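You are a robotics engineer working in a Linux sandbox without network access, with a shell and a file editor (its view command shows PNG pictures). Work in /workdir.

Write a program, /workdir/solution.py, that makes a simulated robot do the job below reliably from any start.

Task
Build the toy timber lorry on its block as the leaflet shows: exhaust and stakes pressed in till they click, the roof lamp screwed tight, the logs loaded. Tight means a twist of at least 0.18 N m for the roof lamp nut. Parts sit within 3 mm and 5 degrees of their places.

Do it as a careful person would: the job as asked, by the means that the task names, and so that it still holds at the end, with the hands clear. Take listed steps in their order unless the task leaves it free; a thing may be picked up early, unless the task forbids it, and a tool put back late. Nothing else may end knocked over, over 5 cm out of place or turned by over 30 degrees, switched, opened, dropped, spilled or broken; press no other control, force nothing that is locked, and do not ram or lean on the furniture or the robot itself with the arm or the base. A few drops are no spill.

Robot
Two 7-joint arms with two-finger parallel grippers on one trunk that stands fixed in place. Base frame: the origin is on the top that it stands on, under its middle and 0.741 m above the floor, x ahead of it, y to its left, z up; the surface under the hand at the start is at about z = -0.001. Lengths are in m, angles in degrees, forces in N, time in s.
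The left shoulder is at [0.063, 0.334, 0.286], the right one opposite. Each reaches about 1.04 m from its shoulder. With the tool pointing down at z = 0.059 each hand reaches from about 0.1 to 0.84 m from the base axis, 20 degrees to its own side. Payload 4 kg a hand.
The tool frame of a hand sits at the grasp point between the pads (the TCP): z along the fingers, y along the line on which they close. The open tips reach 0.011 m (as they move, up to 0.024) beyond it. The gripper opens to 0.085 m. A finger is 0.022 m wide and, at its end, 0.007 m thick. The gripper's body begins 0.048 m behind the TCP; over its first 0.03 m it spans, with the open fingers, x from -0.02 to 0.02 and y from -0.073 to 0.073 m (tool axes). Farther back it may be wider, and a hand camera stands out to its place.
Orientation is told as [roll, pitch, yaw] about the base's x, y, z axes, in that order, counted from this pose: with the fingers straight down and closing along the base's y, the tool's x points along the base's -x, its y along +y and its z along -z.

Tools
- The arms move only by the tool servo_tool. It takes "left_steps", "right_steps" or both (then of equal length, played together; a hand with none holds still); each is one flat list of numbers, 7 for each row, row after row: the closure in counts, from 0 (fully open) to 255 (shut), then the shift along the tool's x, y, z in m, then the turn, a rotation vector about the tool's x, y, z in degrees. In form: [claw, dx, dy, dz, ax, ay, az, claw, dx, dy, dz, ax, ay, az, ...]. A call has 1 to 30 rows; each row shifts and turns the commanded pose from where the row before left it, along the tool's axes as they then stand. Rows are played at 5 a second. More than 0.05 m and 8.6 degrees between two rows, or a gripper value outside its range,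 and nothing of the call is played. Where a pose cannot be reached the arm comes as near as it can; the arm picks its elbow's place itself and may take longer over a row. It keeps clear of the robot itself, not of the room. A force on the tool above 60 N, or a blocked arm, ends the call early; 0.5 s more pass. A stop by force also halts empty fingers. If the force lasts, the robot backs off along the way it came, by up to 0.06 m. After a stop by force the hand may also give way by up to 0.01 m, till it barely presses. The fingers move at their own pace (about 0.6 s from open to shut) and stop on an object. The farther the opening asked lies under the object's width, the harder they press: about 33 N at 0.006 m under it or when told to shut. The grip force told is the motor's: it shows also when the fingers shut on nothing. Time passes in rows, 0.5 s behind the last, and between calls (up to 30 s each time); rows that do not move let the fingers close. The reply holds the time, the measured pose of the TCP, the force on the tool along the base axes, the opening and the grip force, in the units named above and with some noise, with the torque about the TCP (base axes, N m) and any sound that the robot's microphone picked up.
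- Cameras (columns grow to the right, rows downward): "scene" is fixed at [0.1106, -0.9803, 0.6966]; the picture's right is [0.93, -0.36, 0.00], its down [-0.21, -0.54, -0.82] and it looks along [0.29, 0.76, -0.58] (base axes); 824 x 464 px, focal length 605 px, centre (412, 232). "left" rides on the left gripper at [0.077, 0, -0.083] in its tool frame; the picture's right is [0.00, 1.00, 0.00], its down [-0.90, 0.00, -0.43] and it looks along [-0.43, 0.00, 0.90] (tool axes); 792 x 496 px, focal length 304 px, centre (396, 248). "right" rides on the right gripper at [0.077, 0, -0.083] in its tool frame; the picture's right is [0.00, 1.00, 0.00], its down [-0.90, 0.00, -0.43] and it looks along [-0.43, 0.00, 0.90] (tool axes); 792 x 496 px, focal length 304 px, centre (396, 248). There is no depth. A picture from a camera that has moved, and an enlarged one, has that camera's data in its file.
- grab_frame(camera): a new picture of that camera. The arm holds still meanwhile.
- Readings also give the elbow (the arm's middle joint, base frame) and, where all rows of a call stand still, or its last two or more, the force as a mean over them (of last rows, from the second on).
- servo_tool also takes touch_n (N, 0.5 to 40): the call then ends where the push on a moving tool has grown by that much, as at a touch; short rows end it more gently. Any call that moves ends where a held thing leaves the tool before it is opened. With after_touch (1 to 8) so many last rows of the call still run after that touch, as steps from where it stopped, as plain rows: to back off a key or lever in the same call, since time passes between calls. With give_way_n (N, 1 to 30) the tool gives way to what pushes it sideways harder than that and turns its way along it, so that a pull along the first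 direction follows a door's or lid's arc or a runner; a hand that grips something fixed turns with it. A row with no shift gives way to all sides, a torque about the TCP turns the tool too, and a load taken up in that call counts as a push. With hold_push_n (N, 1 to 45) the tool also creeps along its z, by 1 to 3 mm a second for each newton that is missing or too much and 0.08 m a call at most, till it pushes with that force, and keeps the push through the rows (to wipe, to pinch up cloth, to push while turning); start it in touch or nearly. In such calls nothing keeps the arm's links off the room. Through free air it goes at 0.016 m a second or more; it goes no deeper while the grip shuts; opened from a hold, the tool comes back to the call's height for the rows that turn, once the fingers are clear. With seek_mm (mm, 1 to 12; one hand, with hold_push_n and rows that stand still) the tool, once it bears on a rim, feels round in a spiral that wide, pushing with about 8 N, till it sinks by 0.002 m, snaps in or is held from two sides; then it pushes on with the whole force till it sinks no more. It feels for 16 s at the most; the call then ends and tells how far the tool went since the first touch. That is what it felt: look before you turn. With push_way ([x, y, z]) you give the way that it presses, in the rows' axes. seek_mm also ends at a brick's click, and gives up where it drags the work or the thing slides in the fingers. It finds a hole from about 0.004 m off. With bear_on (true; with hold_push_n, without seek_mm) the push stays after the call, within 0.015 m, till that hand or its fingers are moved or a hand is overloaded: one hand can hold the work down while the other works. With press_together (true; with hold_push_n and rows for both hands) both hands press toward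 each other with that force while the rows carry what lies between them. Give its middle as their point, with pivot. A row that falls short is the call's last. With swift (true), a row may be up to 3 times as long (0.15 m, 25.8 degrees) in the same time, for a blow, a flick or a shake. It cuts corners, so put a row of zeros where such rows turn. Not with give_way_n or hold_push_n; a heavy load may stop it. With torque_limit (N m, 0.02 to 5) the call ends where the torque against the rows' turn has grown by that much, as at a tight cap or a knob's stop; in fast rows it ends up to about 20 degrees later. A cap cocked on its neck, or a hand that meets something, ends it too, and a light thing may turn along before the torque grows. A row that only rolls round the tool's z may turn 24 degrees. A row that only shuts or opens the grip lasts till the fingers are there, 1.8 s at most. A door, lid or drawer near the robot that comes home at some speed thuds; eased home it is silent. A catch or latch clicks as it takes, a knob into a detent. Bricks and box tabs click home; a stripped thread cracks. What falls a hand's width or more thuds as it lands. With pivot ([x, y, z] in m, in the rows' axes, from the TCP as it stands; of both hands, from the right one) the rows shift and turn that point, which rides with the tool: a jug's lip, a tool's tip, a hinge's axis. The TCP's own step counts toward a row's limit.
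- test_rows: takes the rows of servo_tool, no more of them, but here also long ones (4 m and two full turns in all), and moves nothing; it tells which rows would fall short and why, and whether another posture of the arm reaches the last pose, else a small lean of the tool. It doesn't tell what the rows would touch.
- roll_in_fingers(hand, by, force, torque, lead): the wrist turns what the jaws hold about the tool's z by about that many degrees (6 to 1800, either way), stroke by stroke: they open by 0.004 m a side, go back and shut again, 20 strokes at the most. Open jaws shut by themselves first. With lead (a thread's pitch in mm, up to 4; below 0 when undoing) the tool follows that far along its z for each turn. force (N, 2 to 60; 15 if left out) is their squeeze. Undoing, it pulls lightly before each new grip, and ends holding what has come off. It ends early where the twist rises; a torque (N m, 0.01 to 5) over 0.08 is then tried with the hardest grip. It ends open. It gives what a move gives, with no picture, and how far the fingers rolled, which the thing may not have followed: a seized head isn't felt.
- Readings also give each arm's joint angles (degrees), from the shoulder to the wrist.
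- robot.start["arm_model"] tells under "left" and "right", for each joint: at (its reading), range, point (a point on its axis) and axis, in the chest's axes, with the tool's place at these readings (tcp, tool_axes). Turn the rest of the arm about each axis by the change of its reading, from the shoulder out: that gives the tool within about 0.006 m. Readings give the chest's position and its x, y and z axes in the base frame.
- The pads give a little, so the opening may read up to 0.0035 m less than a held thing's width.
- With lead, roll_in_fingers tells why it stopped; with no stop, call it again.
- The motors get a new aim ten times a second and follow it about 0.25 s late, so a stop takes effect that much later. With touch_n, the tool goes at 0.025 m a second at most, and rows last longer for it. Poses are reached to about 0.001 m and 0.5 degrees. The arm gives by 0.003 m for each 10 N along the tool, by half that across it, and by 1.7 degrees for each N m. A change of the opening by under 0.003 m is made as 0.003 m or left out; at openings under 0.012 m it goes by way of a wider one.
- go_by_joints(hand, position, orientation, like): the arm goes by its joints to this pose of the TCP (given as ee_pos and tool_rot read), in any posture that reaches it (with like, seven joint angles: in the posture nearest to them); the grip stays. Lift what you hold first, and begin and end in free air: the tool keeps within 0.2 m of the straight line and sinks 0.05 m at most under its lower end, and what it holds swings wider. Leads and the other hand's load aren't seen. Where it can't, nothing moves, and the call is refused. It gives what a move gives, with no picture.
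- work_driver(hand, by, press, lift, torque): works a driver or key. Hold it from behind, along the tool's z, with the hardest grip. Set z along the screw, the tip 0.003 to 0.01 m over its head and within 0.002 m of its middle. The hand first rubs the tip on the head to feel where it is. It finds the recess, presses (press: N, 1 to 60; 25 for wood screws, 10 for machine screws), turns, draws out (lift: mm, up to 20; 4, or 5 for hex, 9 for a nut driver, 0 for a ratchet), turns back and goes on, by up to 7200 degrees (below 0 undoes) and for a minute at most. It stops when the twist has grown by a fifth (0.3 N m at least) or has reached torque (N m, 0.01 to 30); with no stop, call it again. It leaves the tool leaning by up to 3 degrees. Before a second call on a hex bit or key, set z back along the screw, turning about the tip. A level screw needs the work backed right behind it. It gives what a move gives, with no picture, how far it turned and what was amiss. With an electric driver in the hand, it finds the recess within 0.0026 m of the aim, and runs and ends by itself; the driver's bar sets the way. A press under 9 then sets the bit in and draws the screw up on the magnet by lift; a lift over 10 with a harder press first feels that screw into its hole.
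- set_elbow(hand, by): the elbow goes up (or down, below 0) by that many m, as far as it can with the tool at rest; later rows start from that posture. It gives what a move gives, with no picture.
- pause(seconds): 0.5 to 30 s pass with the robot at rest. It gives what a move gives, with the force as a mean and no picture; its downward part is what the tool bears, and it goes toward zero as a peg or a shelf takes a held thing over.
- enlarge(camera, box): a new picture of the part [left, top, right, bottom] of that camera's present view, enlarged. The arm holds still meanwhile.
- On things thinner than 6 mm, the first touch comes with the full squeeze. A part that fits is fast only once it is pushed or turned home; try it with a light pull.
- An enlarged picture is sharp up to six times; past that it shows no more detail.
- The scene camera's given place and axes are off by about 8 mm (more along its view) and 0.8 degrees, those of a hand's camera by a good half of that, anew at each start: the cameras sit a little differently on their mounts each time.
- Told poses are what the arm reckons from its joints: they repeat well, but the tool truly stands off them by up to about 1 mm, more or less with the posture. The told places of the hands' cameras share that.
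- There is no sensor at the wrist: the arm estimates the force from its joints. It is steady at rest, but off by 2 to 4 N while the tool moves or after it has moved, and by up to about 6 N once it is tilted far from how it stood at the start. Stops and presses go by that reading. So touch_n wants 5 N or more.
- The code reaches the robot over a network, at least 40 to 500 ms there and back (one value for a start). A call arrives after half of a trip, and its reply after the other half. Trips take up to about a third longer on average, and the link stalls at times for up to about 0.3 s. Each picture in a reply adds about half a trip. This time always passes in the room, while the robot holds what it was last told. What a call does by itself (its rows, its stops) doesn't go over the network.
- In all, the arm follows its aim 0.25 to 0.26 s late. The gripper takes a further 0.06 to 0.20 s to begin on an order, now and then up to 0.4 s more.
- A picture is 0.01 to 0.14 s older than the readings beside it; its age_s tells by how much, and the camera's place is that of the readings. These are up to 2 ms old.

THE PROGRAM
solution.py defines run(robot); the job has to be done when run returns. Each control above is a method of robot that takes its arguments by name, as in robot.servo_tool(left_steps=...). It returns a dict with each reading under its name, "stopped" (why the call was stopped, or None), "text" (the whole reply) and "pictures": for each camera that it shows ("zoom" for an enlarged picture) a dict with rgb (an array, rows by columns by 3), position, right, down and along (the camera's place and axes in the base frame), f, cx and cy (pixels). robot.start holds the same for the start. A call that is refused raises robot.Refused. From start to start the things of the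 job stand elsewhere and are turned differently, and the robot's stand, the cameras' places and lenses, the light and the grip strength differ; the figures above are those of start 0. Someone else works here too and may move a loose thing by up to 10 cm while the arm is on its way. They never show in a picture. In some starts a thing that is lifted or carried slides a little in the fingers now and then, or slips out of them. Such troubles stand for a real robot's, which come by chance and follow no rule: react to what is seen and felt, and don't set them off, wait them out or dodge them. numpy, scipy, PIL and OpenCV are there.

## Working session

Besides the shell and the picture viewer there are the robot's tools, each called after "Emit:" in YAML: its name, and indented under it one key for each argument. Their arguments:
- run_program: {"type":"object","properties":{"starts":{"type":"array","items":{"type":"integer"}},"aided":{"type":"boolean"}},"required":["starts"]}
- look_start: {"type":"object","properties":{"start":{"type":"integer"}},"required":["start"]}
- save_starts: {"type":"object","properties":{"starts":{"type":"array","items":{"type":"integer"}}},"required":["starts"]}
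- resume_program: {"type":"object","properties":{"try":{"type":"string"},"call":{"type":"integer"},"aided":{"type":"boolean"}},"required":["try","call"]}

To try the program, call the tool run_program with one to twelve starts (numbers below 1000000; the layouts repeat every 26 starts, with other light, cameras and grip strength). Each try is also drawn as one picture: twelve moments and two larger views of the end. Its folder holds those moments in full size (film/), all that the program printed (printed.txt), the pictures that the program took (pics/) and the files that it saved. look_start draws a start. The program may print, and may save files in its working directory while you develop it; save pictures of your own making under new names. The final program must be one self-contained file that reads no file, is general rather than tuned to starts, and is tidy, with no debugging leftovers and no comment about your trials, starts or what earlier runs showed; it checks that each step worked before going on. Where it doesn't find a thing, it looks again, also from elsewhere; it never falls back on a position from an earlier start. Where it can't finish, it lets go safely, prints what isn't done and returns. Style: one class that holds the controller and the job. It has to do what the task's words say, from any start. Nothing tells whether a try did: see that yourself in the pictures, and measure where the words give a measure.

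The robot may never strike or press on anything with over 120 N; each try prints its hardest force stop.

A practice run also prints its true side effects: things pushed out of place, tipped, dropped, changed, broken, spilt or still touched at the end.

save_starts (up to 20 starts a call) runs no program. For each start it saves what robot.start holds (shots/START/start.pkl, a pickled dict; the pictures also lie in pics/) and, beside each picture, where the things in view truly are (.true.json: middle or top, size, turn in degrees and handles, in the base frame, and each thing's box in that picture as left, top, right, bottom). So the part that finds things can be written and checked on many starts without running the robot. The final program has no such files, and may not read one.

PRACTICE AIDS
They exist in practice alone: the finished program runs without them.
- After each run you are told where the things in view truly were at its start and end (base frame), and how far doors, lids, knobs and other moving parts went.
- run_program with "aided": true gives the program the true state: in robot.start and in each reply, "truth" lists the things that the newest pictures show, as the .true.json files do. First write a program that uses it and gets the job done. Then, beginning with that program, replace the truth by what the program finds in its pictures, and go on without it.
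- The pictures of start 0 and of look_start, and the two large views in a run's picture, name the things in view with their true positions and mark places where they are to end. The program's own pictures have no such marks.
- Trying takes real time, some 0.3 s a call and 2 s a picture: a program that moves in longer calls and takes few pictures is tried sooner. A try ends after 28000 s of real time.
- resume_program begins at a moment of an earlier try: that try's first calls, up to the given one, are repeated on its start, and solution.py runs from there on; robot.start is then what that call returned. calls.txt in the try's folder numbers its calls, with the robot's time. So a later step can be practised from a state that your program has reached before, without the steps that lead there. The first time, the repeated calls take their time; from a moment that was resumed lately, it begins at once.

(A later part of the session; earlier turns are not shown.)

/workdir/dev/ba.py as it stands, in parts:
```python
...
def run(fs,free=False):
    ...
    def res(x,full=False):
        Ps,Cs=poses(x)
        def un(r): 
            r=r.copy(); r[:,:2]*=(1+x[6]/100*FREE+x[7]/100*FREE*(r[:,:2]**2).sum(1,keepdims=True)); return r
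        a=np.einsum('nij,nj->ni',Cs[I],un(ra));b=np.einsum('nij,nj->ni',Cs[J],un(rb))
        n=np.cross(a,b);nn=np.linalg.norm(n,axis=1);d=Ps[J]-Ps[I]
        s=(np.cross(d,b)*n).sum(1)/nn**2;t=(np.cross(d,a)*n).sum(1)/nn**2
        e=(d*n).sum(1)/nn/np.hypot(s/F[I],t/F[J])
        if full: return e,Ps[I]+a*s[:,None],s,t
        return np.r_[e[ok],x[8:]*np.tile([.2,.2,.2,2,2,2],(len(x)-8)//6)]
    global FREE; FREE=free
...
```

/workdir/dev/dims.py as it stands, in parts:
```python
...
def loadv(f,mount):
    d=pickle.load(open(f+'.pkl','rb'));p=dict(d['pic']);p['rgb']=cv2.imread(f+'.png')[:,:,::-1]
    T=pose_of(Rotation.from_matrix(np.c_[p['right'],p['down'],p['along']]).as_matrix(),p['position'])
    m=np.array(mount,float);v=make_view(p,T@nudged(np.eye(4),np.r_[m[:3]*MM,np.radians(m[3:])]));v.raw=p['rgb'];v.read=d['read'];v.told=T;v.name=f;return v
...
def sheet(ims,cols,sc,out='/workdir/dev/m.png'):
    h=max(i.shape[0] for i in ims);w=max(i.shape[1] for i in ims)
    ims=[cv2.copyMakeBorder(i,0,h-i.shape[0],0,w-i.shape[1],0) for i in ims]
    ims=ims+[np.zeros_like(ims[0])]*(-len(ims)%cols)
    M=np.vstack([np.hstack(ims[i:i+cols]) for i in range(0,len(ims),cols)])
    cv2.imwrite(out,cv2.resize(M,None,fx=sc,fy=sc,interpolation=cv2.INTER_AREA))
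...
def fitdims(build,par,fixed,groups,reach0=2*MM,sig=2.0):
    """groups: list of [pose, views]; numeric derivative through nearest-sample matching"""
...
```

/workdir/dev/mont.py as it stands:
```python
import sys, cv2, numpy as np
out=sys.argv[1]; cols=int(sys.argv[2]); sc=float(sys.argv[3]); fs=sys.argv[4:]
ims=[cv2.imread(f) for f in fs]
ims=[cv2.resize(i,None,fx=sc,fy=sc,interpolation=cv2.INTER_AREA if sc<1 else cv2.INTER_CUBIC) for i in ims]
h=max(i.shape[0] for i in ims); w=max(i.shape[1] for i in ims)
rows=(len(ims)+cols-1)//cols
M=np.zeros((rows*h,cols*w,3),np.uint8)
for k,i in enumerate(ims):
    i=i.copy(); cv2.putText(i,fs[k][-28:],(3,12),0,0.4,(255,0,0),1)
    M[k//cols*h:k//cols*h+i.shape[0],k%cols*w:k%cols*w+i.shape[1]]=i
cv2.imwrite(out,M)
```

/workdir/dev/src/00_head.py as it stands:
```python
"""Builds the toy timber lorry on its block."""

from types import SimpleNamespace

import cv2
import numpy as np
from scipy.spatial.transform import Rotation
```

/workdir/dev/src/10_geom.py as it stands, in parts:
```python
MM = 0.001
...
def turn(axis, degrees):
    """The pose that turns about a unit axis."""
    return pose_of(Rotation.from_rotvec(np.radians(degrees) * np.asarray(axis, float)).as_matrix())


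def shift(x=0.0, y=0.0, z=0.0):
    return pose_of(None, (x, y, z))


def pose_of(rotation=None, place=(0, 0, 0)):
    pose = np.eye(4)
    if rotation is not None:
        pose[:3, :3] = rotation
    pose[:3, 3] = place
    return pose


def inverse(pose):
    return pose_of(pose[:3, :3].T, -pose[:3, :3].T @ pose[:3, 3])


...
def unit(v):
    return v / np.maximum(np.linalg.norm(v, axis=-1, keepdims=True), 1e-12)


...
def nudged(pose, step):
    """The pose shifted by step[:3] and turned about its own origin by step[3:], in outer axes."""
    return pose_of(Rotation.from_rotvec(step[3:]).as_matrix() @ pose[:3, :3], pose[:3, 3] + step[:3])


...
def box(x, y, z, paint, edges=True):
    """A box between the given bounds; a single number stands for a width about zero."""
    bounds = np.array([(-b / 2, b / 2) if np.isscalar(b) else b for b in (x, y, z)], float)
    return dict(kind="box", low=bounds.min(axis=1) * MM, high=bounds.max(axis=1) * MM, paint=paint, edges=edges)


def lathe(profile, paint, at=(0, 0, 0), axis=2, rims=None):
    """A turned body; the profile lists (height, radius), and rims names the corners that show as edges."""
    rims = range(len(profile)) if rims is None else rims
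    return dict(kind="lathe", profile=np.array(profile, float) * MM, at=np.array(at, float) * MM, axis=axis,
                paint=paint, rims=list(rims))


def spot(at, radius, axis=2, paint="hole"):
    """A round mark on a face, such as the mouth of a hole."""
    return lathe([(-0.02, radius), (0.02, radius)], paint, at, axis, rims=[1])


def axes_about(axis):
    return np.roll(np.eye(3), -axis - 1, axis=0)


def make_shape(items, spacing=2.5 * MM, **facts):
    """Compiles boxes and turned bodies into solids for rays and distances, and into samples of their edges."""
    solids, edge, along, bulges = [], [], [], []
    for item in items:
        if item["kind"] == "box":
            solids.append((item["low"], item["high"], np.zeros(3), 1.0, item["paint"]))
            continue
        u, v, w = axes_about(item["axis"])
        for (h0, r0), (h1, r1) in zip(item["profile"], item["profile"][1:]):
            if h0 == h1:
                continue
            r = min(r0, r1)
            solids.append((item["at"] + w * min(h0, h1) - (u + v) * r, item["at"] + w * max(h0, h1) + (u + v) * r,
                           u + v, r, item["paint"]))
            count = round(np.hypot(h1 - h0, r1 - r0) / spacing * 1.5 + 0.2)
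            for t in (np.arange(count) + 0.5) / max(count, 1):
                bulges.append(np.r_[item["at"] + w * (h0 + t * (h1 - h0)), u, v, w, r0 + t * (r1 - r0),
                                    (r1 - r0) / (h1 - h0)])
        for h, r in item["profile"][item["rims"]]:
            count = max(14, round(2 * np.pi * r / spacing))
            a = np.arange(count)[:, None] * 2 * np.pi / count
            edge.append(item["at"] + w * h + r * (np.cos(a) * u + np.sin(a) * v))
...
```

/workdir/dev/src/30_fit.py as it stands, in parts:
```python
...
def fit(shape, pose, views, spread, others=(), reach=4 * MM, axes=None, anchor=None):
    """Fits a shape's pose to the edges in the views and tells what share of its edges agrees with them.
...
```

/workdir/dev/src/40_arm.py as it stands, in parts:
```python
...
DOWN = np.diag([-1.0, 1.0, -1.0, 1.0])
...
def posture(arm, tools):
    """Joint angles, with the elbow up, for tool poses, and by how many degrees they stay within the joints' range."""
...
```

View /workdir/dev/m.png

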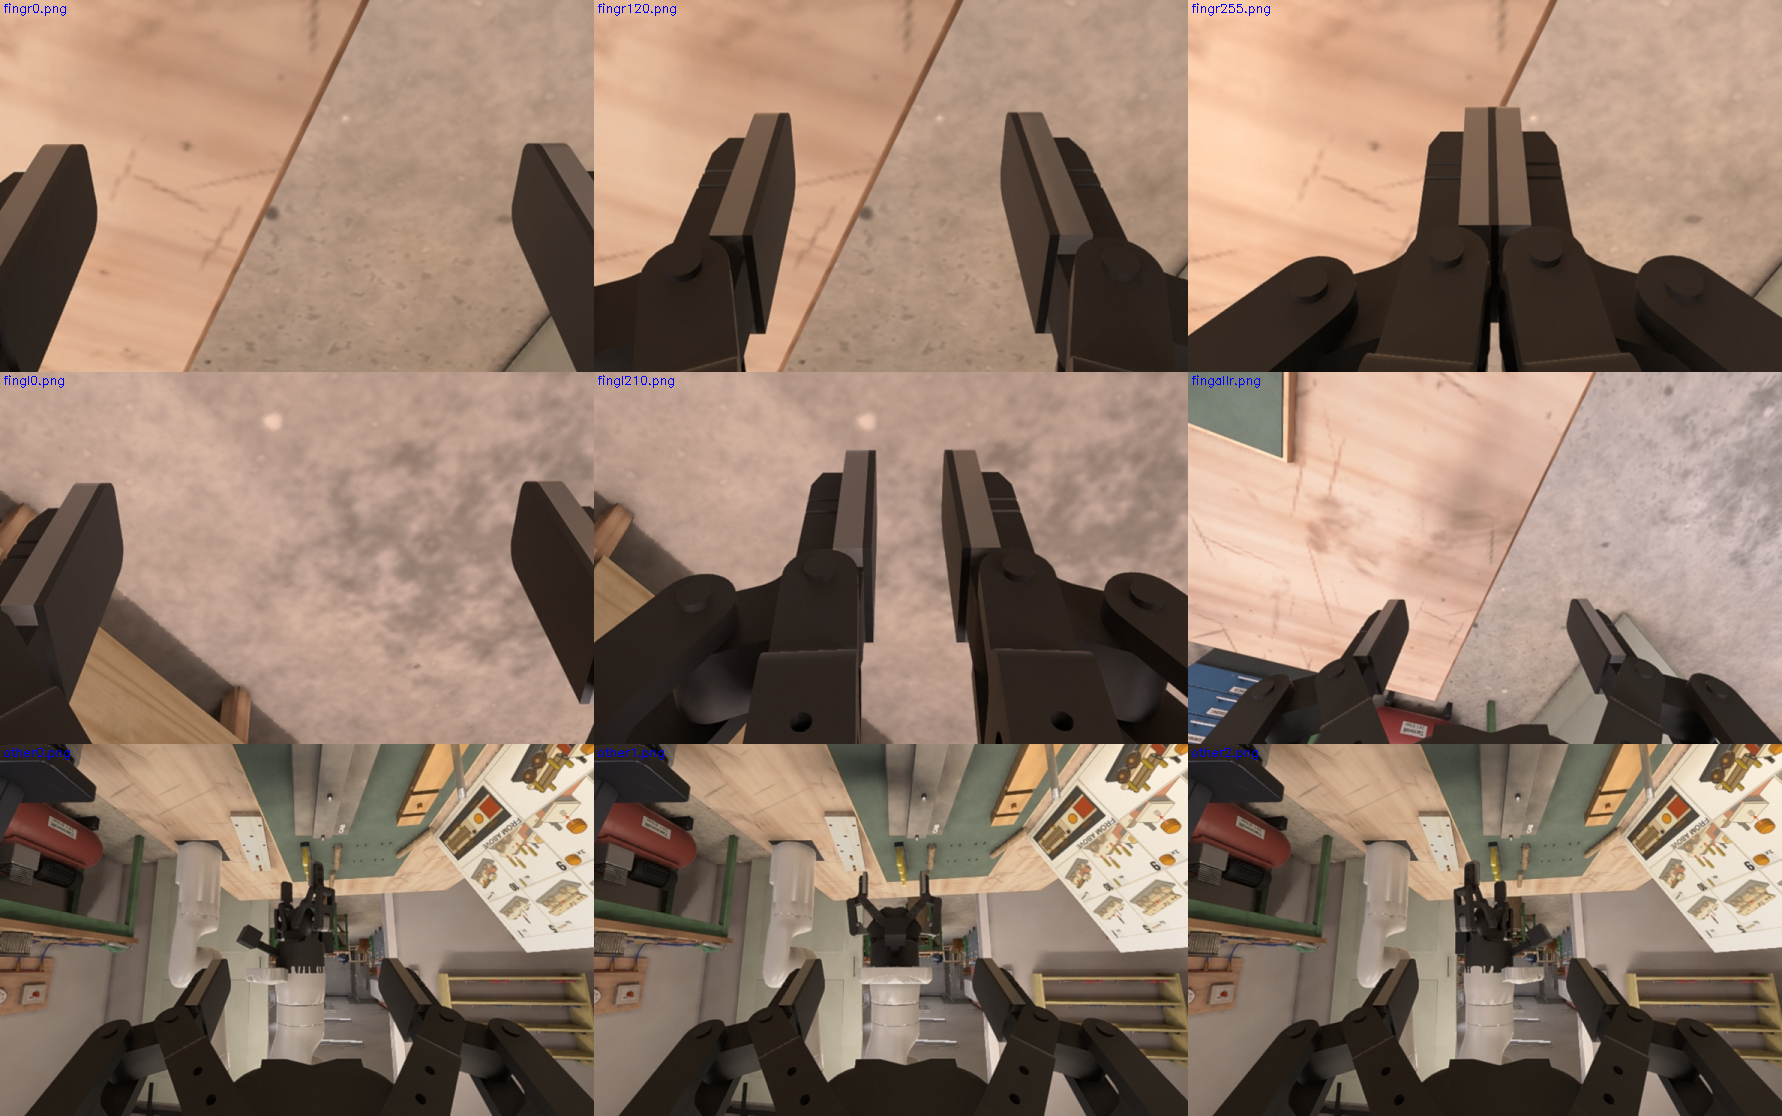

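```bash
cd /workdir/dev; sed -i 's/np.r_\[e\[ok\],x\[8:\]/np.r_[e[ok],x[6:8]*1e-3,x[8:]/' ba.py; cat > t3.py <<'E'
from ba import *
r='../runs/005_start0/'
run(sorted(glob.glob(r+'call*.pkl'))+sorted(glob.glob('../runs/004_start0/cal*.pkl'))+[r+n+'.pkl' for n in('block0','block1','frame0','frame1','leaf1')])
run(sorted(glob.glob(r+'calr*.pkl'))+[r+n+'.pkl' for n in('deck0','deck2','deck3','stake1','log0','log1','log2')]+glob.glob('../runs/004_start0/*r[0-9].pkl'))
E
python3 t3.py | grep -E "mount|[048].pkl"; cd ../runs/005_start0; ls *.png | tr '\n' ' '; python3 ../../dev/mont.py ../../dev/m.png 4 0.58 exh0.png exh2.png nut1.png stake1.png cab0.png cab1.png cab2.png wheel2.png bonnet0.png bonnet3.png leaf1.png log1.png
```

```text
mount [ -4.74   4.87 -10.3   -0.04   0.05   0.28   0.     0.  ] n 7011 med 0.2914279095609153
mount [ -4.73   5.1  -10.98  -0.     0.05   0.25  -0.    -0.  ] med 0.18619106948094039
call0.pkl [-0.02  0.03 -0.02  0.02 -0.02  0.  ] 465
call4.pkl [-0.09  0.18  0.05 -0.03  0.02 -0.02] 820
call8.pkl [ 0.16  0.51 -0.16  0.01  0.02  0.  ] 311
cal0.pkl [ 0.29 -0.03 -0.16  0.02  0.05  0.05] 237
cal4.pkl [-0.32 -0.28  0.17  0.03  0.01  0.02] 847
cal8.pkl [ 0.51  0.43 -0.31 -0.03  0.05 -0.03] 351
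block0.pkl [-0.13 -0.17  0.03 -0.02  0.01 -0.01] 34
frame0.pkl [ 0.18  0.04  0.55 -0.06  0.02 -0.09] 175
mount [-1.91 -1.11 -3.78 -0.28 -0.04  0.08  0.    0.  ] n 2700 med 0.2625926269275477
mount [-2.03 -0.46 -4.32 -0.18 -0.03  0.14  0.    0.  ] med 0.16324119259656342
calr0.pkl [ 0.3   0.04  0.08  0.05  0.02 -0.02] 244
calr4.pkl [0.31 0.19 0.06 0.05 0.   0.01] 527
calr8.pkl [ 0.14  0.05 -0.24  0.06  0.01  0.  ] 194
deck0.pkl [ 0.01 -0.32  0.75  0.   -0.02 -0.  ] 187
log0.pkl [-0.03 -0.14 -0.   -0.02 -0.05 -0.03] 47
logr0.pkl [-0.19 -0.22  1.    0.    0.01 -0.31] 36
blockr0.pkl [-0.04  0.16 -0.01  0.02  0.05  0.02] 57
staker0.pkl [ 0.27 -0.07  0.24 -0.02 -0.02  0.02] 38
deckr0.pkl [-0.   -0.04 -0.09 -0.01  0.14  0.02] 127
block0.png block1.png block2.png block3.png bonnet0.png bonnet3.png cab0.png cab1.png cab2.png cab3.png call0.png call1.png call2.png call3.png call4.png call5.png call6.png call7.png call8.png calr0.png calr1.png calr2.png calr3.png calr4.png calr5.png calr6.png calr7.png calr8.png deck0.png deck2.png deck3.png exh0.png exh2.png film.png fingalll.png fingallr.png fingl0.png fingl100.png fingl120.png fingl180.png fingl200.png fingl210.png fingl235.png fingl255.png fingl60.png fingr0.png fingr100.png fingr120.png fingr180.png fingr200.png fingr210.png fingr235.png fingr255.png fingr60.png frame0.png frame1.png frame3.png leaf1.png log0.png log1.png log2.png nut0.png nut1.png nut2.png other0.png other1.png other2.png stake0.png stake1.png stake2.png stake3.png wheel0.png wheel1.png wheel2.png wheel3.png 
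```

View /workdir/dev/m.png

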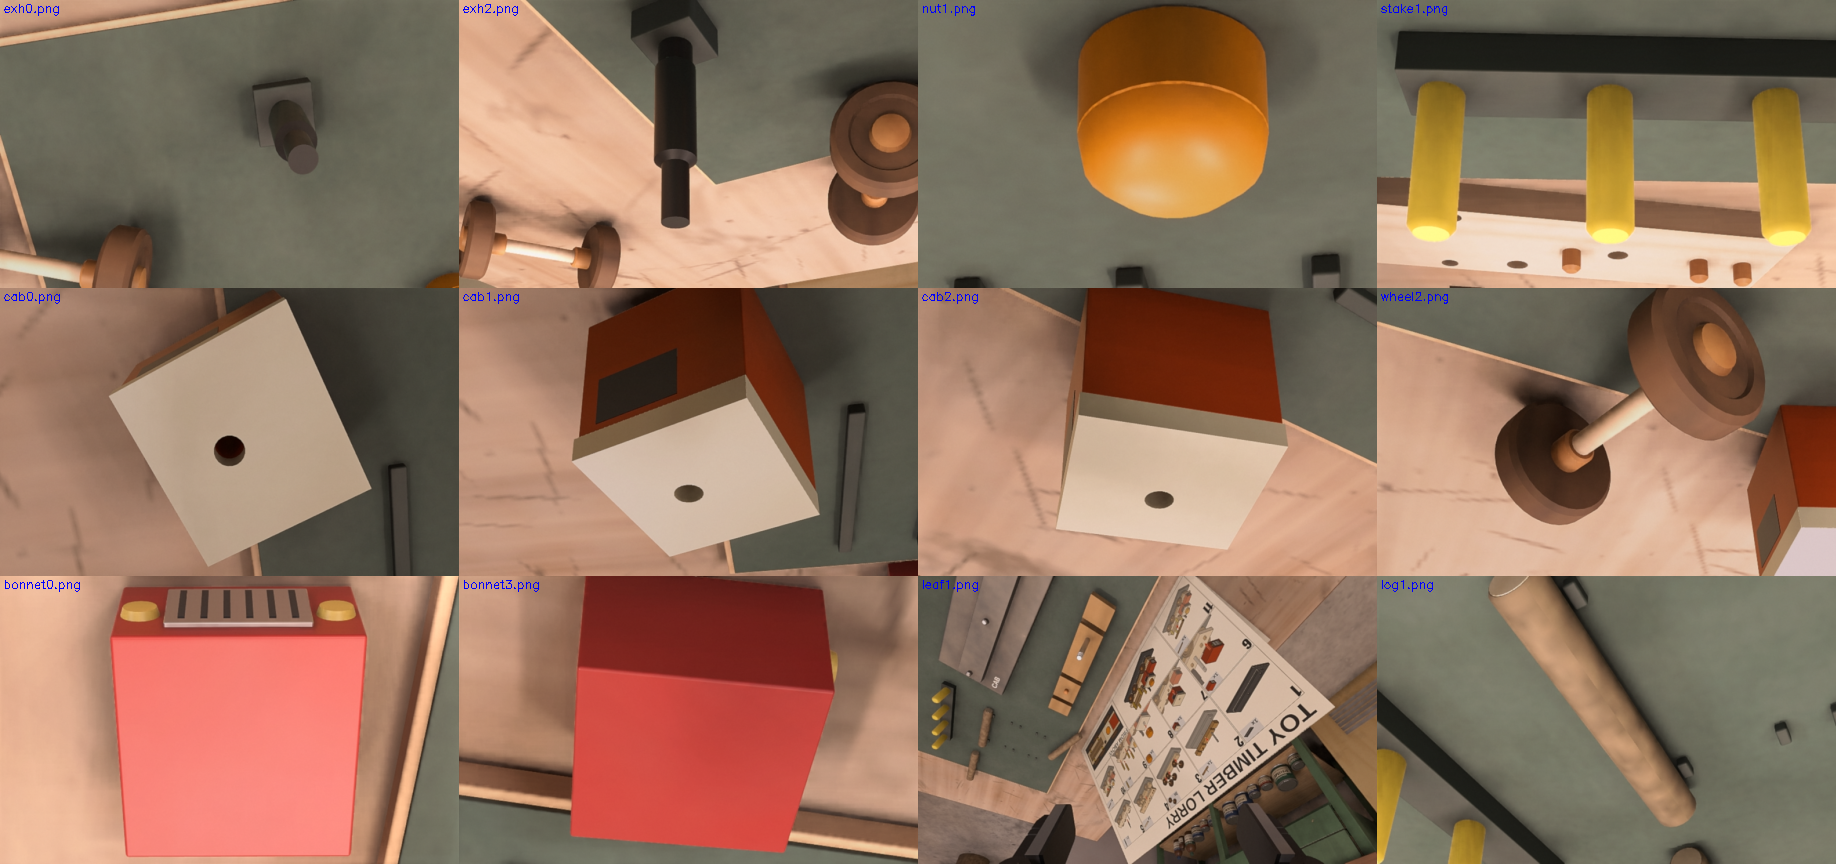

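```bash
cd /workdir/dev; cat > t4.py <<'E'
from dims import *
ML=[-4.73,5.1,-10.9,0,.05,.25];MR=[-2.0,-.6,-4.2,-.2,-.03,.13]
L4=lambda *n:[loadv('../runs/004_start0/'+a,ML) for a in n];R4=lambda *n:[loadv('../runs/004_start0/'+a,MR) for a in n]
L5=lambda *n:[loadv('../runs/005_start0/'+a,ML) for a in n];R5=lambda *n:[loadv('../runs/005_start0/'+a,MR) for a in n]
def peg(x,z0,h,r,rt,c,paint,y=0): return lathe([(z0,r),(z0+h-c,r),(z0+h,rt)],paint,(x,y,0),rims=[0,2])
M={}
M['block']=(lambda p:[box(p.L,p.W,(0,p.h1),'g'),box((p.r0,p.r1),p.rw,(p.h1,p.h2),'g'),peg(p.p1,p.h2,p.ph,p.pr,p.pt,p.pc,'s'),peg(p.p2,p.h2,p.ph,p.pr,p.pt,p.pc,'s')],
  dict(L=250,W=110,h1=14,r0=-110,r1=110,rw=38,h2=30,p1=100,p2=-5,ph=9,pr=4,pt=2.6,pc=2),[],shift(.346,-.104,.009)@turn(Z,-89),lambda:L4('block0','block1','block2')+L5('block0','block1','block2','block3'))
M['frame']=(lambda p:[box(p.L,p.W,(0,p.h1),'w')]+[box(x,p.W,(p.h1,p.h2),'w') for x in((-p.L/2,p.s3-p.sw/2),(p.s3+p.sw/2,p.s2-p.sw/2),(p.s2+p.sw/2,p.s1-p.sw/2),(p.s1+p.sw/2,p.L/2))]+[peg(p.p,p.h2,p.ph,p.pr,p.pt,p.pc,'w'),peg(p.b,p.h2,p.bh,p.br,p.bt,p.bc,'s')],
  dict(L=224,W=40,h1=11,h2=21,s1=71.5,s2=-29.5,s3=-81.5,sw=9,p=-56,ph=9,pr=4,pt=2.6,pc=2,b=50.5,bh=78,br=4,bt=2.8,bc=1.5),[],shift(.488,-.075,.009)@turn(Z,98),lambda:L4('frame0','frame1','frame2')+L5('frame0','frame1','frame3'))
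M['deck']=(lambda p:[box(p.L,p.W,(0,p.h),'c')]+[peg(x,p.h,p.ph,p.pr,p.pt,p.pc,'w') for x in(p.p1,p.p2,p.p3)]+[spot((p.b,0,p.h),p.br),spot((p.q,0,p.h),p.qr),spot((p.ex,p.ey,p.h),p.er)]+[spot((x,y,p.h),p.sr) for x in(p.s1,p.s2) for y in(p.sy,-p.sy)],
  dict(L=240,W=58,h=12,p1=107,p2=87,p3=31,ph=9,pr=4,pt=2.6,pc=2,b=50.5,br=4.5,q=-56,qr=4.5,ex=9,ey=-19,er=4.5,s1=-20,s2=-94,sy=22.5,sr=3.5),[],shift(.197,-.305,-.001)@turn(Z,-92),lambda:R4('deckr0','deckr1','deckr2')+R5('deck0','deck2','deck3'))
M['cab']=(lambda p:[box((p.x0,p.x1),p.W,(0,p.h1),'r'),box(p.RL,p.RW,(p.h1,p.h2),'c'),spot((p.b,0,p.h2),p.br),box((p.w0,p.w1),p.W+.4,(p.wz0,p.wz1),'k'),box((p.x1-1,p.x1+.2),p.fw,(p.fz0,p.fz1),'k')],
  dict(x0=-26,x1=26,W=56,h1=48,RL=53,RW=57,h2=54,b=4.5,br=4.5,w0=-6,w1=20,wz0=27,wz1=44,fw=46,fz0=29,fz1=44),[],shift(.308,.321,.009)@turn(Z,117),lambda:L4('cab1','cab2','cab3')+L5('cab0','cab1','cab2','cab3'))
M['bonnet']=(lambda p:[box(p.L,p.W,(0,p.h),'r'),box((p.L/2,p.L/2+p.gt),p.gw,(p.g0,p.g1),'s')]+[lathe([(p.L/2,p.lr),(p.L/2+p.lt,p.lr2)],'y',(0,y,p.lz),0) for y in(p.ly,-p.ly)],
  dict(L=44,W=44,h=28,gt=.8,gw=26,g0=5,g1=23,lr=3.6,lr2=3,lt=1.2,ly=17.5,lz=17),[],shift(.142,.196,-.001)@turn(Z,103),lambda:L4('bonnet0','bonnet1')+R5('bonnet0','bonnet3'))
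def wheel(p):
    out=[lathe([(-p.s0,p.ar),(p.s0,p.ar)],'c',axis=1,rims=[])]
    for s in(1,-1):
        out+=[lathe([(s*p.s0,p.sr),(s*p.w0,p.sr)],'w',axis=1),lathe([(s*p.w0,p.r1),(s*(p.w0+p.c),p.R),(s*(p.w1-p.c),p.R),(s*p.w1,p.r1)],'b',axis=1,rims=[0,3]),lathe([(s*p.w1,p.hr),(s*p.h1,p.hr2)],'w',axis=1,rims=[1])]
    return out
M['wheel']=(wheel,dict(s0=21,ar=4,sr=6.5,w0=31,w1=44,r1=20,c=2,R=23,hr=7,hr2=6.5,h1=45),[],shift(.403,.329,.028)@turn(Z,-8)@turn(X,-8),lambda:L4('wheel0','wheel1')+L5('wheel0','wheel1','wheel2','wheel3'))
M['nut']=(lambda p:[lathe([(0,p.R),(p.h1,p.R),(p.h2,p.r2),(p.h3,p.r3),(p.h4,p.r4)],'o',rims=[0,1])],dict(R=15,h1=16,h2=20.5,r2=13,h3=23,r3=8,h4=24,r4=2),['h3','r4','h2'],shift(.375,.144,.009),lambda:L4('nut0','nut1','nut2')+L5('nut0','nut1','nut2'))
M['exh']=(lambda p:[lathe([(p.h0,p.r0),(p.h1,p.r0)],'k',rims=[0]),lathe([(p.h1,p.R),(p.h2,p.R),(p.h3,p.r2)],'k'),lathe([(p.h3,p.r2),(76,p.r2)],'k',rims=[1])],dict(h0=10,r0=6,h1=18,R=7,h2=54,h3=56,r2=4.5),[],shift(.463,.225,.011),lambda:L4('exh1','exh2')+L5('exh0','exh2'))
M['stake']=(lambda p:[lathe([(p.h0,p.R),(p.h1,p.R),(50,p.r)],'y',(x*p.d,0,0),rims=[0,2]) for x in(-1.5,-.5,.5,1.5)]+[box(p.L,p.W,(p.z0,p.h0),'k')],dict(h0=10,R=6,h1=48,r=4.5,d=44,L=152,W=20,z0=-2),[],shift(.325,-.351,.011)@turn(Z,-82),lambda:R4('staker0','staker1','staker2')+R5('stake0','stake1','stake2','stake3'))
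M['log']=(lambda p:[lathe([(-p.L/2,p.R),(p.L/2,p.R)],'l',axis=0)],dict(L=110,R=8),[],shift(.398,-.34,.017)@turn(Z,-82),lambda:R4('logr0')+R5('log0','log1','log2'))
if __name__=='__main__':
  ims=[]
  for n in sys.argv[1:]:
    b,par,fx,T,vs=M[n];vs=vs();sh=make_shape(b(SimpleNamespace(**par)))
    T,a=fit(sh,T,vs,[.002,.002,.001,1,1,3],reach=4*MM);print(n,'agree',a)
    par,im=fitdims(b,par,fx,[[T,vs]]);ims+=[im[1],im[-1]] 
  sheet(ims,4,.6)
E
time python3 t4.py block frame deck cab bonnet wheel nut exh stake log
```

```text
block agree 0.8900985876443697
L=249.66(0.13) W=109.03(0.05) h1=13.57(0.08) r0=-110.03(0.08) r1=109.90(0.08) rw=37.20(0.03) h2=29.70(0.08) p1=100.24(0.08) p2=-5.14(0.07) ph=9.37(0.11) pr=3.86(0.04) pt=2.42(0.05) pc=3.86(0.43) 
 agree [0.79 0.76 0.73 0.81 0.61 0.81 0.73] slack [0.21 0.07 0.36 0.22 0.14 0.36 0.48]
 pose [ 345.94 -104.1     8.69] [  0.18  -0.1  -89.38]
frame agree 0.8170569373684138
L=224.32(0.15) W=40.17(0.04) h1=7.88(0.12) h2=19.03(0.10) s1=72.17(0.06) s2=-30.03(0.05) s3=-82.12(0.07) sw=8.82(0.03) p=-56.12(0.08) ph=10.15(0.16) pr=3.92(0.05) pt=2.36(0.07) pc=1.84(0.63) b=50.09(0.06) bh=77.26(0.12) br=3.94(0.01) bt=3.06(0.05) bc=2.12(0.60) 
 agree [0.71 0.69 0.74 0.72 0.66 0.81] slack [0.16 0.23 0.28 0.07 0.17 0.11]
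 pose [488.09 -75.1   11.8 ] [ 0.1   0.09 97.99]
deck agree 0.8915077257060515
L=240.37(0.16) W=58.22(0.04) h=11.81(0.07) p1=106.12(0.08) p2=86.11(0.07) p3=30.04(0.06) ph=9.14(0.08) pr=3.90(0.02) pt=2.42(0.03) pc=1.81(0.26) b=50.05(0.07) br=4.24(0.04) q=-56.05(0.08) qr=4.10(0.04) ex=9.01(0.07) ey=-19.02(0.06) er=4.42(0.04) s1=-20.01(0.06) s2=-94.10(0.08) sy=23.02(0.04) sr=3.39(0.02) 
 agree [0.87 0.9  0.83 0.83 0.82 0.84] slack [0.12 0.04 0.13 0.12 0.25 0.13]
 pose [ 197.04 -305.5    -0.29] [ -0.07  -0.13 -91.92]
cab agree 0.8273500368904642
x0=-26.52(0.03) x1=25.38(0.03) W=55.98(0.03) h1=45.88(0.05) RL=53.36(0.03) RW=57.27(0.03) h2=54.08(0.05) b=4.52(0.03) br=4.34(0.02) w0=-6.55(0.04) w1=19.68(0.04) wz0=25.56(0.07) wz1=43.04(0.07) fw=46.32(0.10) fz0=30.45(0.08) fz1=43.14(0.08) 
 agree [0.88 0.79 0.77 0.85 0.86 0.79 0.79] slack [0.29 0.26 0.35 0.15 0.11 0.22 0.18]
 pose [307.47 320.33   8.99] [  0.05   0.04 117.29]
bonnet agree 0.9304521528814451
L=43.88(0.04) W=43.78(0.04) h=27.71(0.09) gt=0.98(0.04) gw=26.12(0.08) g0=4.45(0.22) g1=22.94(0.16) lr=3.50(0.07) lr2=3.01(0.06) lt=1.64(0.04) ly=17.60(0.05) lz=16.48(0.16) 
 agree [0.66 0.78 0.78 0.81] slack [0.18 0.12 0.2  0.27]
 pose [142.49 194.77  -0.58] [ -0.36  -0.15 103.17]
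wheel agree 0.7435016489047832
s0=20.95(0.03) ar=4.01(0.01) sr=6.57(0.02) w0=31.19(0.02) w1=44.50(0.03) r1=20.97(0.02) c=1.72(0.07) R=23.07(0.02) hr=7.48(0.14) hr2=7.03(0.04) h1=45.71(0.05) 
 agree [0.62 0.59 0.61 0.58 0.64 0.6 ] slack [0.35 0.61 0.37 0.38 0.55 0.75]
 pose [402.93 328.41  27.16] [-7.69 -0.04 -8.1 ]
nut agree 0.846579726701154
R=15.08(0.01) h1=13.57(0.05) r2=13.52(0.05) r3=8.00(2.00) h4=24.00(2.00) 
 agree [0.84 0.83 0.82 0.84 0.81 0.77] slack [0.17 0.19 0.13 0.21 0.2  0.17]
 pose [374.89 143.52   9.31] [-0.08  0.03 -0.43]
exh agree 0.9181244288697584
h0=9.86(0.09) r0=5.94(0.03) h1=18.76(0.09) R=6.92(0.01) h2=53.89(0.06) h3=56.02(0.08) r2=4.47(0.01) 
 agree [0.86 0.83 0.66 0.84] slack [0.16 0.11 0.11 0.15]
 pose [463.46 224.56  10.99] [-0.1   0.05 -5.  ]
stake agree 0.9633213389171588
h0=9.75(0.03) R=6.05(0.01) h1=47.91(0.09) r=4.55(0.02) d=44.14(0.02) L=152.60(0.09) W=20.54(0.02) z0=-1.92(0.04) 
 agree [0.78 0.78 0.75 0.84 0.79 0.83 0.81] slack [0.1  0.16 0.12 0.18 0.2  0.24 0.27]
 pose [ 324.58 -351.26   11.43] [ -0.06  -0.11 -82.01]
log agree 0.93158581069476
L=110.07(0.11) R=8.19(0.01) 
 agree [0.63 0.49 0.73 0.75] slack [0.28 0.11 0.14 0.27]
 pose [ 398.06 -339.86   16.85] [  0.04  -0.14 -82.02]
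real	0m17.682s
user	0m20.505s
sys	0m0.176s
```

View /workdir/dev/m.png

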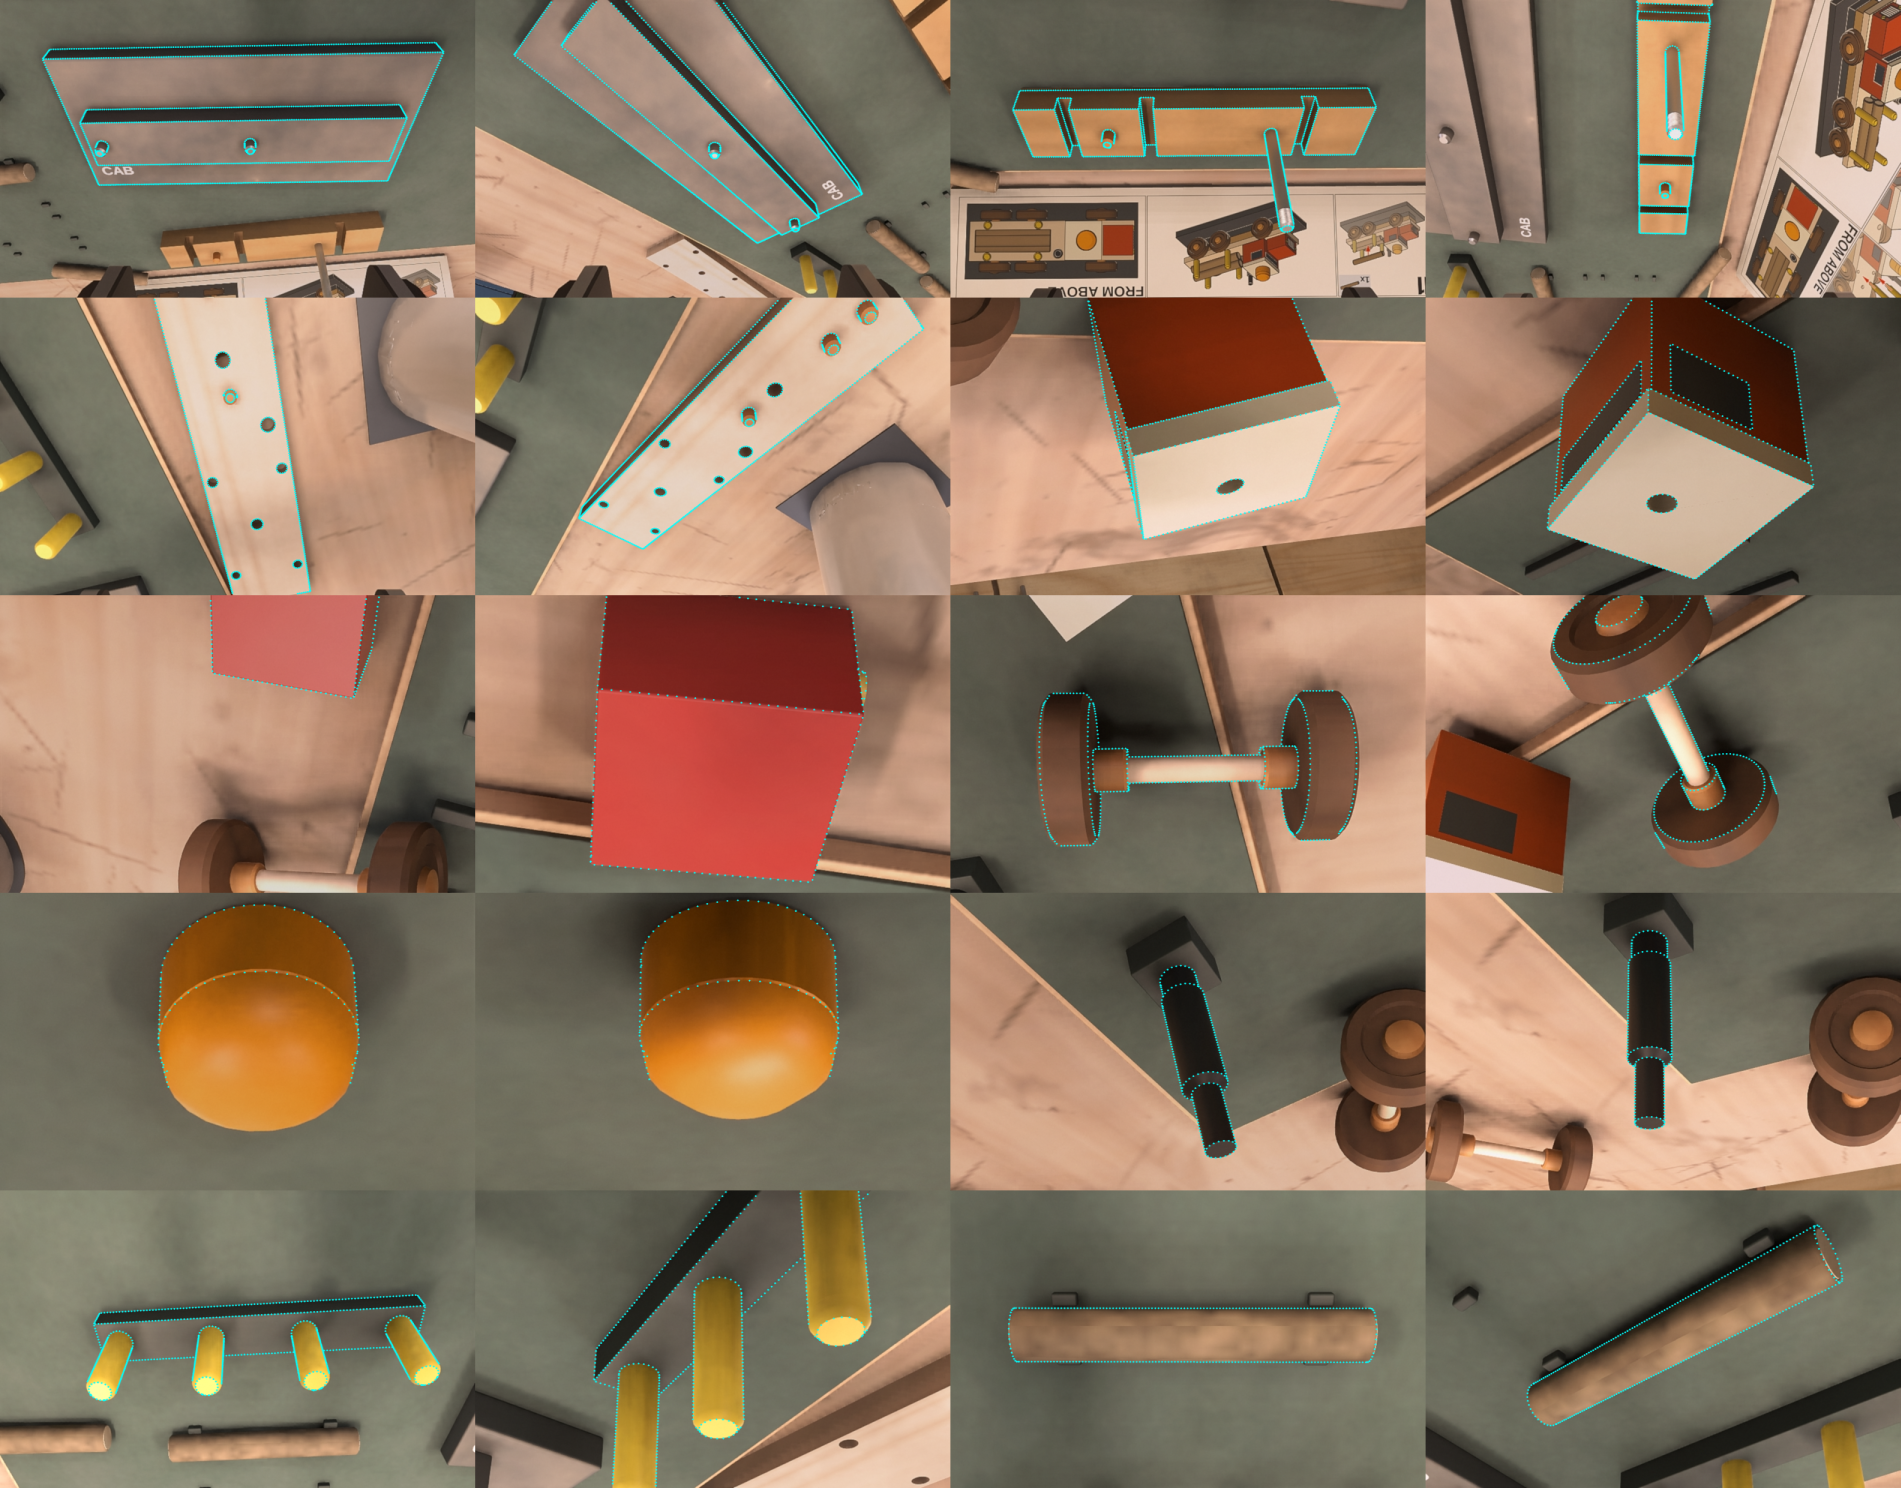

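```bash
cd /workdir/dev
python3 - <<'E'
s=open('src/10_geom.py').read()
s=s.replace('''def axes_about(axis):''','''def line(start, end):
    """A straight mark on a face."""
    return dict(kind="line", ends=np.array([start, end], float) * MM)


def axes_about(axis):''')
s=s.replace('''            continue
        u, v, w = axes_about(item["axis"])''','''            continue
        if item["kind"] == "line":
            start, end = item["ends"]
            count = round(np.linalg.norm(end - start) / spacing)
            edge.append(start + (end - start) * (np.arange(count)[:, None] + 0.5) / count)
            along.append(np.tile(unit(end - start), (count, 1)))
            continue
        u, v, w = axes_about(item["axis"])''')
open('src/10_geom.py','w').write(s)
E
cat > t5.py <<'E'
from dims import *
exec(open('src/40_arm.py').read())
ML=[-4.73,5.1,-10.9,0,.05,.25];MR=[-2.0,-.6,-4.2,-.2,-.03,.13]
def toolof(rd,h): return pose_of(Rotation.from_euler('xyz',rd[h+'_tool_rot'],degrees=True).as_matrix(),rd[h+'_ee_pos'])@DOWN
def pad(p,s):
    return [box(21,(s*.2,s*6),(-p.L+.3,-1.5),'k',False),line((p.x,0,-p.L),(p.x,0,-4)),line((p.x,s*p.t1,-p.L),(p.x,s*p.t1,-4)),line((p.x,s*p.t2,-p.L),(p.x,s*p.t2,-4)),
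      line((p.x-1,0,-p.d),(p.x-1,s*p.t2,-p.d)),line((p.x,s*p.t1,-p.L),(p.x,s*p.t2,-p.L)),line((-7,0,0),(7,0,0)),line((-p.x,0,-p.L),(-p.x,0,-4))]
allims=[]
for h,M in(('left',ML),('right',MR)):
    fs=[f[:-4] for f in glob.glob(f'../runs/005_start0/*{h[0]}[0-9]*.pkl') if 'cal' in f or 'fing' in f];vs=[loadv(f,M) for f in fs]
    rel=[inverse(toolof(v.read,h))@v.told for v in vs]
    Mt=pose_of(Rotation.from_matrix([r[:3,:3] for r in rel]).mean().as_matrix(),np.mean([r[:3,3] for r in rel],0))
    Mtrue=Mt@nudged(np.eye(4),np.r_[np.array(M[:3])*MM,np.radians(M[3:])]);print(h,Mt[:3,3]*1e3,Mtrue[:3,3]*1e3,Rotation.from_matrix(Mt[:3,:3]).as_euler('zyx',degrees=True))
    for s in(1,-1):
        G=[];ws=[]
        for c in(0,60,100,120,180,200,210,235):
            v=loadv(f'../runs/005_start0/fing{h[0]}{c}',M);v.camera=Mtrue;w=v.read[h+'_width'];ws.append(w)
            tip=np.sqrt(57.15**2-(w*500-5.1)**2)-43.05+11
            par=dict(L=37.5,x=11,t1=1.3,t2=7.5,d=1)
            T,a=fit(make_shape(pad(SimpleNamespace(**par),s),1*MM),shift(0,s*w/2,tip*MM),[v],[.001,.001,.001,.3,.3,.3],reach=2*MM)
            G.append([T,[v]])
        print(ws);par,im=fitdims(lambda p:pad(p,s),par,['x'],G,1*MM);allims+=[im[0],im[4]]
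sheet(allims,4,.6)
E
python3 t5.py
```

```text
left [ 76.64   0.17 -83.56] [ 76.71  -4.58 -95.59] [ 89.94 -25.46  -0.1 ]
[0.0847, 0.0653, 0.052, 0.0452, 0.0252, 0.018, 0.0153, 0.0068]
L=38.21(0.99) t1=1.58(0.05) t2=6.71(0.18) d=1.00(2.00) 
 agree [0.8  0.8  0.87 0.88 0.9  0.9  0.9  0.87] slack [0. 0. 0. 0. 0. 0. 0. 0.]
 pose [-0.71 43.03 11.94] [-0.32 -0.33  0.12]
 pose [-0.83 33.2  18.78] [-0.31 -0.43  0.1 ]
 pose [-0.87 26.43 21.87] [-0.28 -0.44  0.08]
 pose [-0.94 23.12 23.11] [-0.24 -0.43  0.1 ]
 pose [-1.02 13.02 25.38] [-0.2  -0.42  0.05]
 pose [-1.07  9.25 25.67] [-0.18 -0.56  0.  ]
 pose [-1.04  7.93 25.69] [-0.16 -0.56 -0.01]
 pose [-1.04  3.55 25.23] [-0.14 -0.99 -0.13]
[0.0847, 0.0653, 0.052, 0.0452, 0.0252, 0.018, 0.0153, 0.0068]
L=37.84(1.08) t1=1.58(0.05) t2=6.70(0.21) d=1.00(2.00) 
 agree [0.86 0.88 0.89 0.89 0.89 0.87 0.86 0.88] slack [0. 0. 0. 0. 0. 0. 0. 0.]
 pose [ -0.65 -42.83  11.91] [ 0.02 -0.26 -0.18]
 pose [ -0.75 -32.97  18.63] [-0.   -0.26 -0.15]
 pose [ -0.81 -26.21  21.77] [-0.05 -0.23 -0.11]
 pose [ -0.85 -22.88  22.92] [-0.05 -0.28 -0.09]
 pose [ -0.91 -12.75  24.78] [-0.1  -0.57  0.02]
 pose [-0.94 -8.98 24.36] [-0.1  -1.33  0.13]
 pose [-0.9  -7.67 24.2 ] [-0.1  -1.5   0.18]
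 pose [-0.68 -3.2  26.47] [-0.29  0.95 -0.5 ]
right [ 75.73   0.57 -82.02] [ 78.08  -1.43 -85.55] [ 89.95 -25.53  -0.08]
[0.0847, 0.0653, 0.052, 0.0452, 0.0252, 0.018, 0.0153, 0.0065]
L=37.98(1.05) t1=1.57(0.05) t2=6.69(0.20) d=1.00(2.00) 
 agree [0.88 0.9  0.9  0.9  0.91 0.9  0.91 0.87] slack [0. 0. 0. 0. 0. 0. 0. 0.]
 pose [-0.92 43.16 11.64] [-0.3  -0.46  0.18]
 pose [-0.79 33.13 18.11] [-0.2  -0.37  0.08]
 pose [-0.88 26.45 21.25] [-0.16 -0.36  0.08]
 pose [-0.89 23.07 22.4 ] [-0.11 -0.3   0.08]
 pose [-0.93 12.97 24.55] [-0.08 -0.37  0.02]
 pose [-0.95  9.27 24.81] [-0.07 -0.46 -0.01]
 pose [-0.95  7.9  24.84] [-0.07 -0.55 -0.03]
 pose [-0.85  3.47 24.  ] [-0.06 -1.28 -0.22]
[0.0847, 0.0653, 0.052, 0.0452, 0.0252, 0.018, 0.0153, 0.0065]
L=38.27(1.10) t1=1.63(0.06) t2=6.76(0.21) d=1.67(0.49) 
 agree [0.78 0.8  0.87 0.88 0.9  0.88 0.88 0.82] slack [0. 0. 0. 0. 0. 0. 0. 0.]
 pose [ -1.44 -43.1   12.27] [ 0.27 -0.58 -0.25]
 pose [ -1.47 -33.06  18.95] [ 0.13 -0.49 -0.17]
 pose [ -1.56 -26.31  22.03] [ 0.11 -0.56 -0.12]
 pose [ -1.61 -22.91  23.25] [ 0.07 -0.52 -0.11]
 pose [ -1.69 -12.73  25.43] [ 0.02 -0.62 -0.01]
 pose [-1.65 -8.98 25.62] [-0.02 -0.71  0.06]
 pose [-1.65 -7.59 25.56] [-0.05 -0.79  0.09]
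 pose [-0.88 -3.18 21.95] [ 0.25 -3.77  0.62]
```

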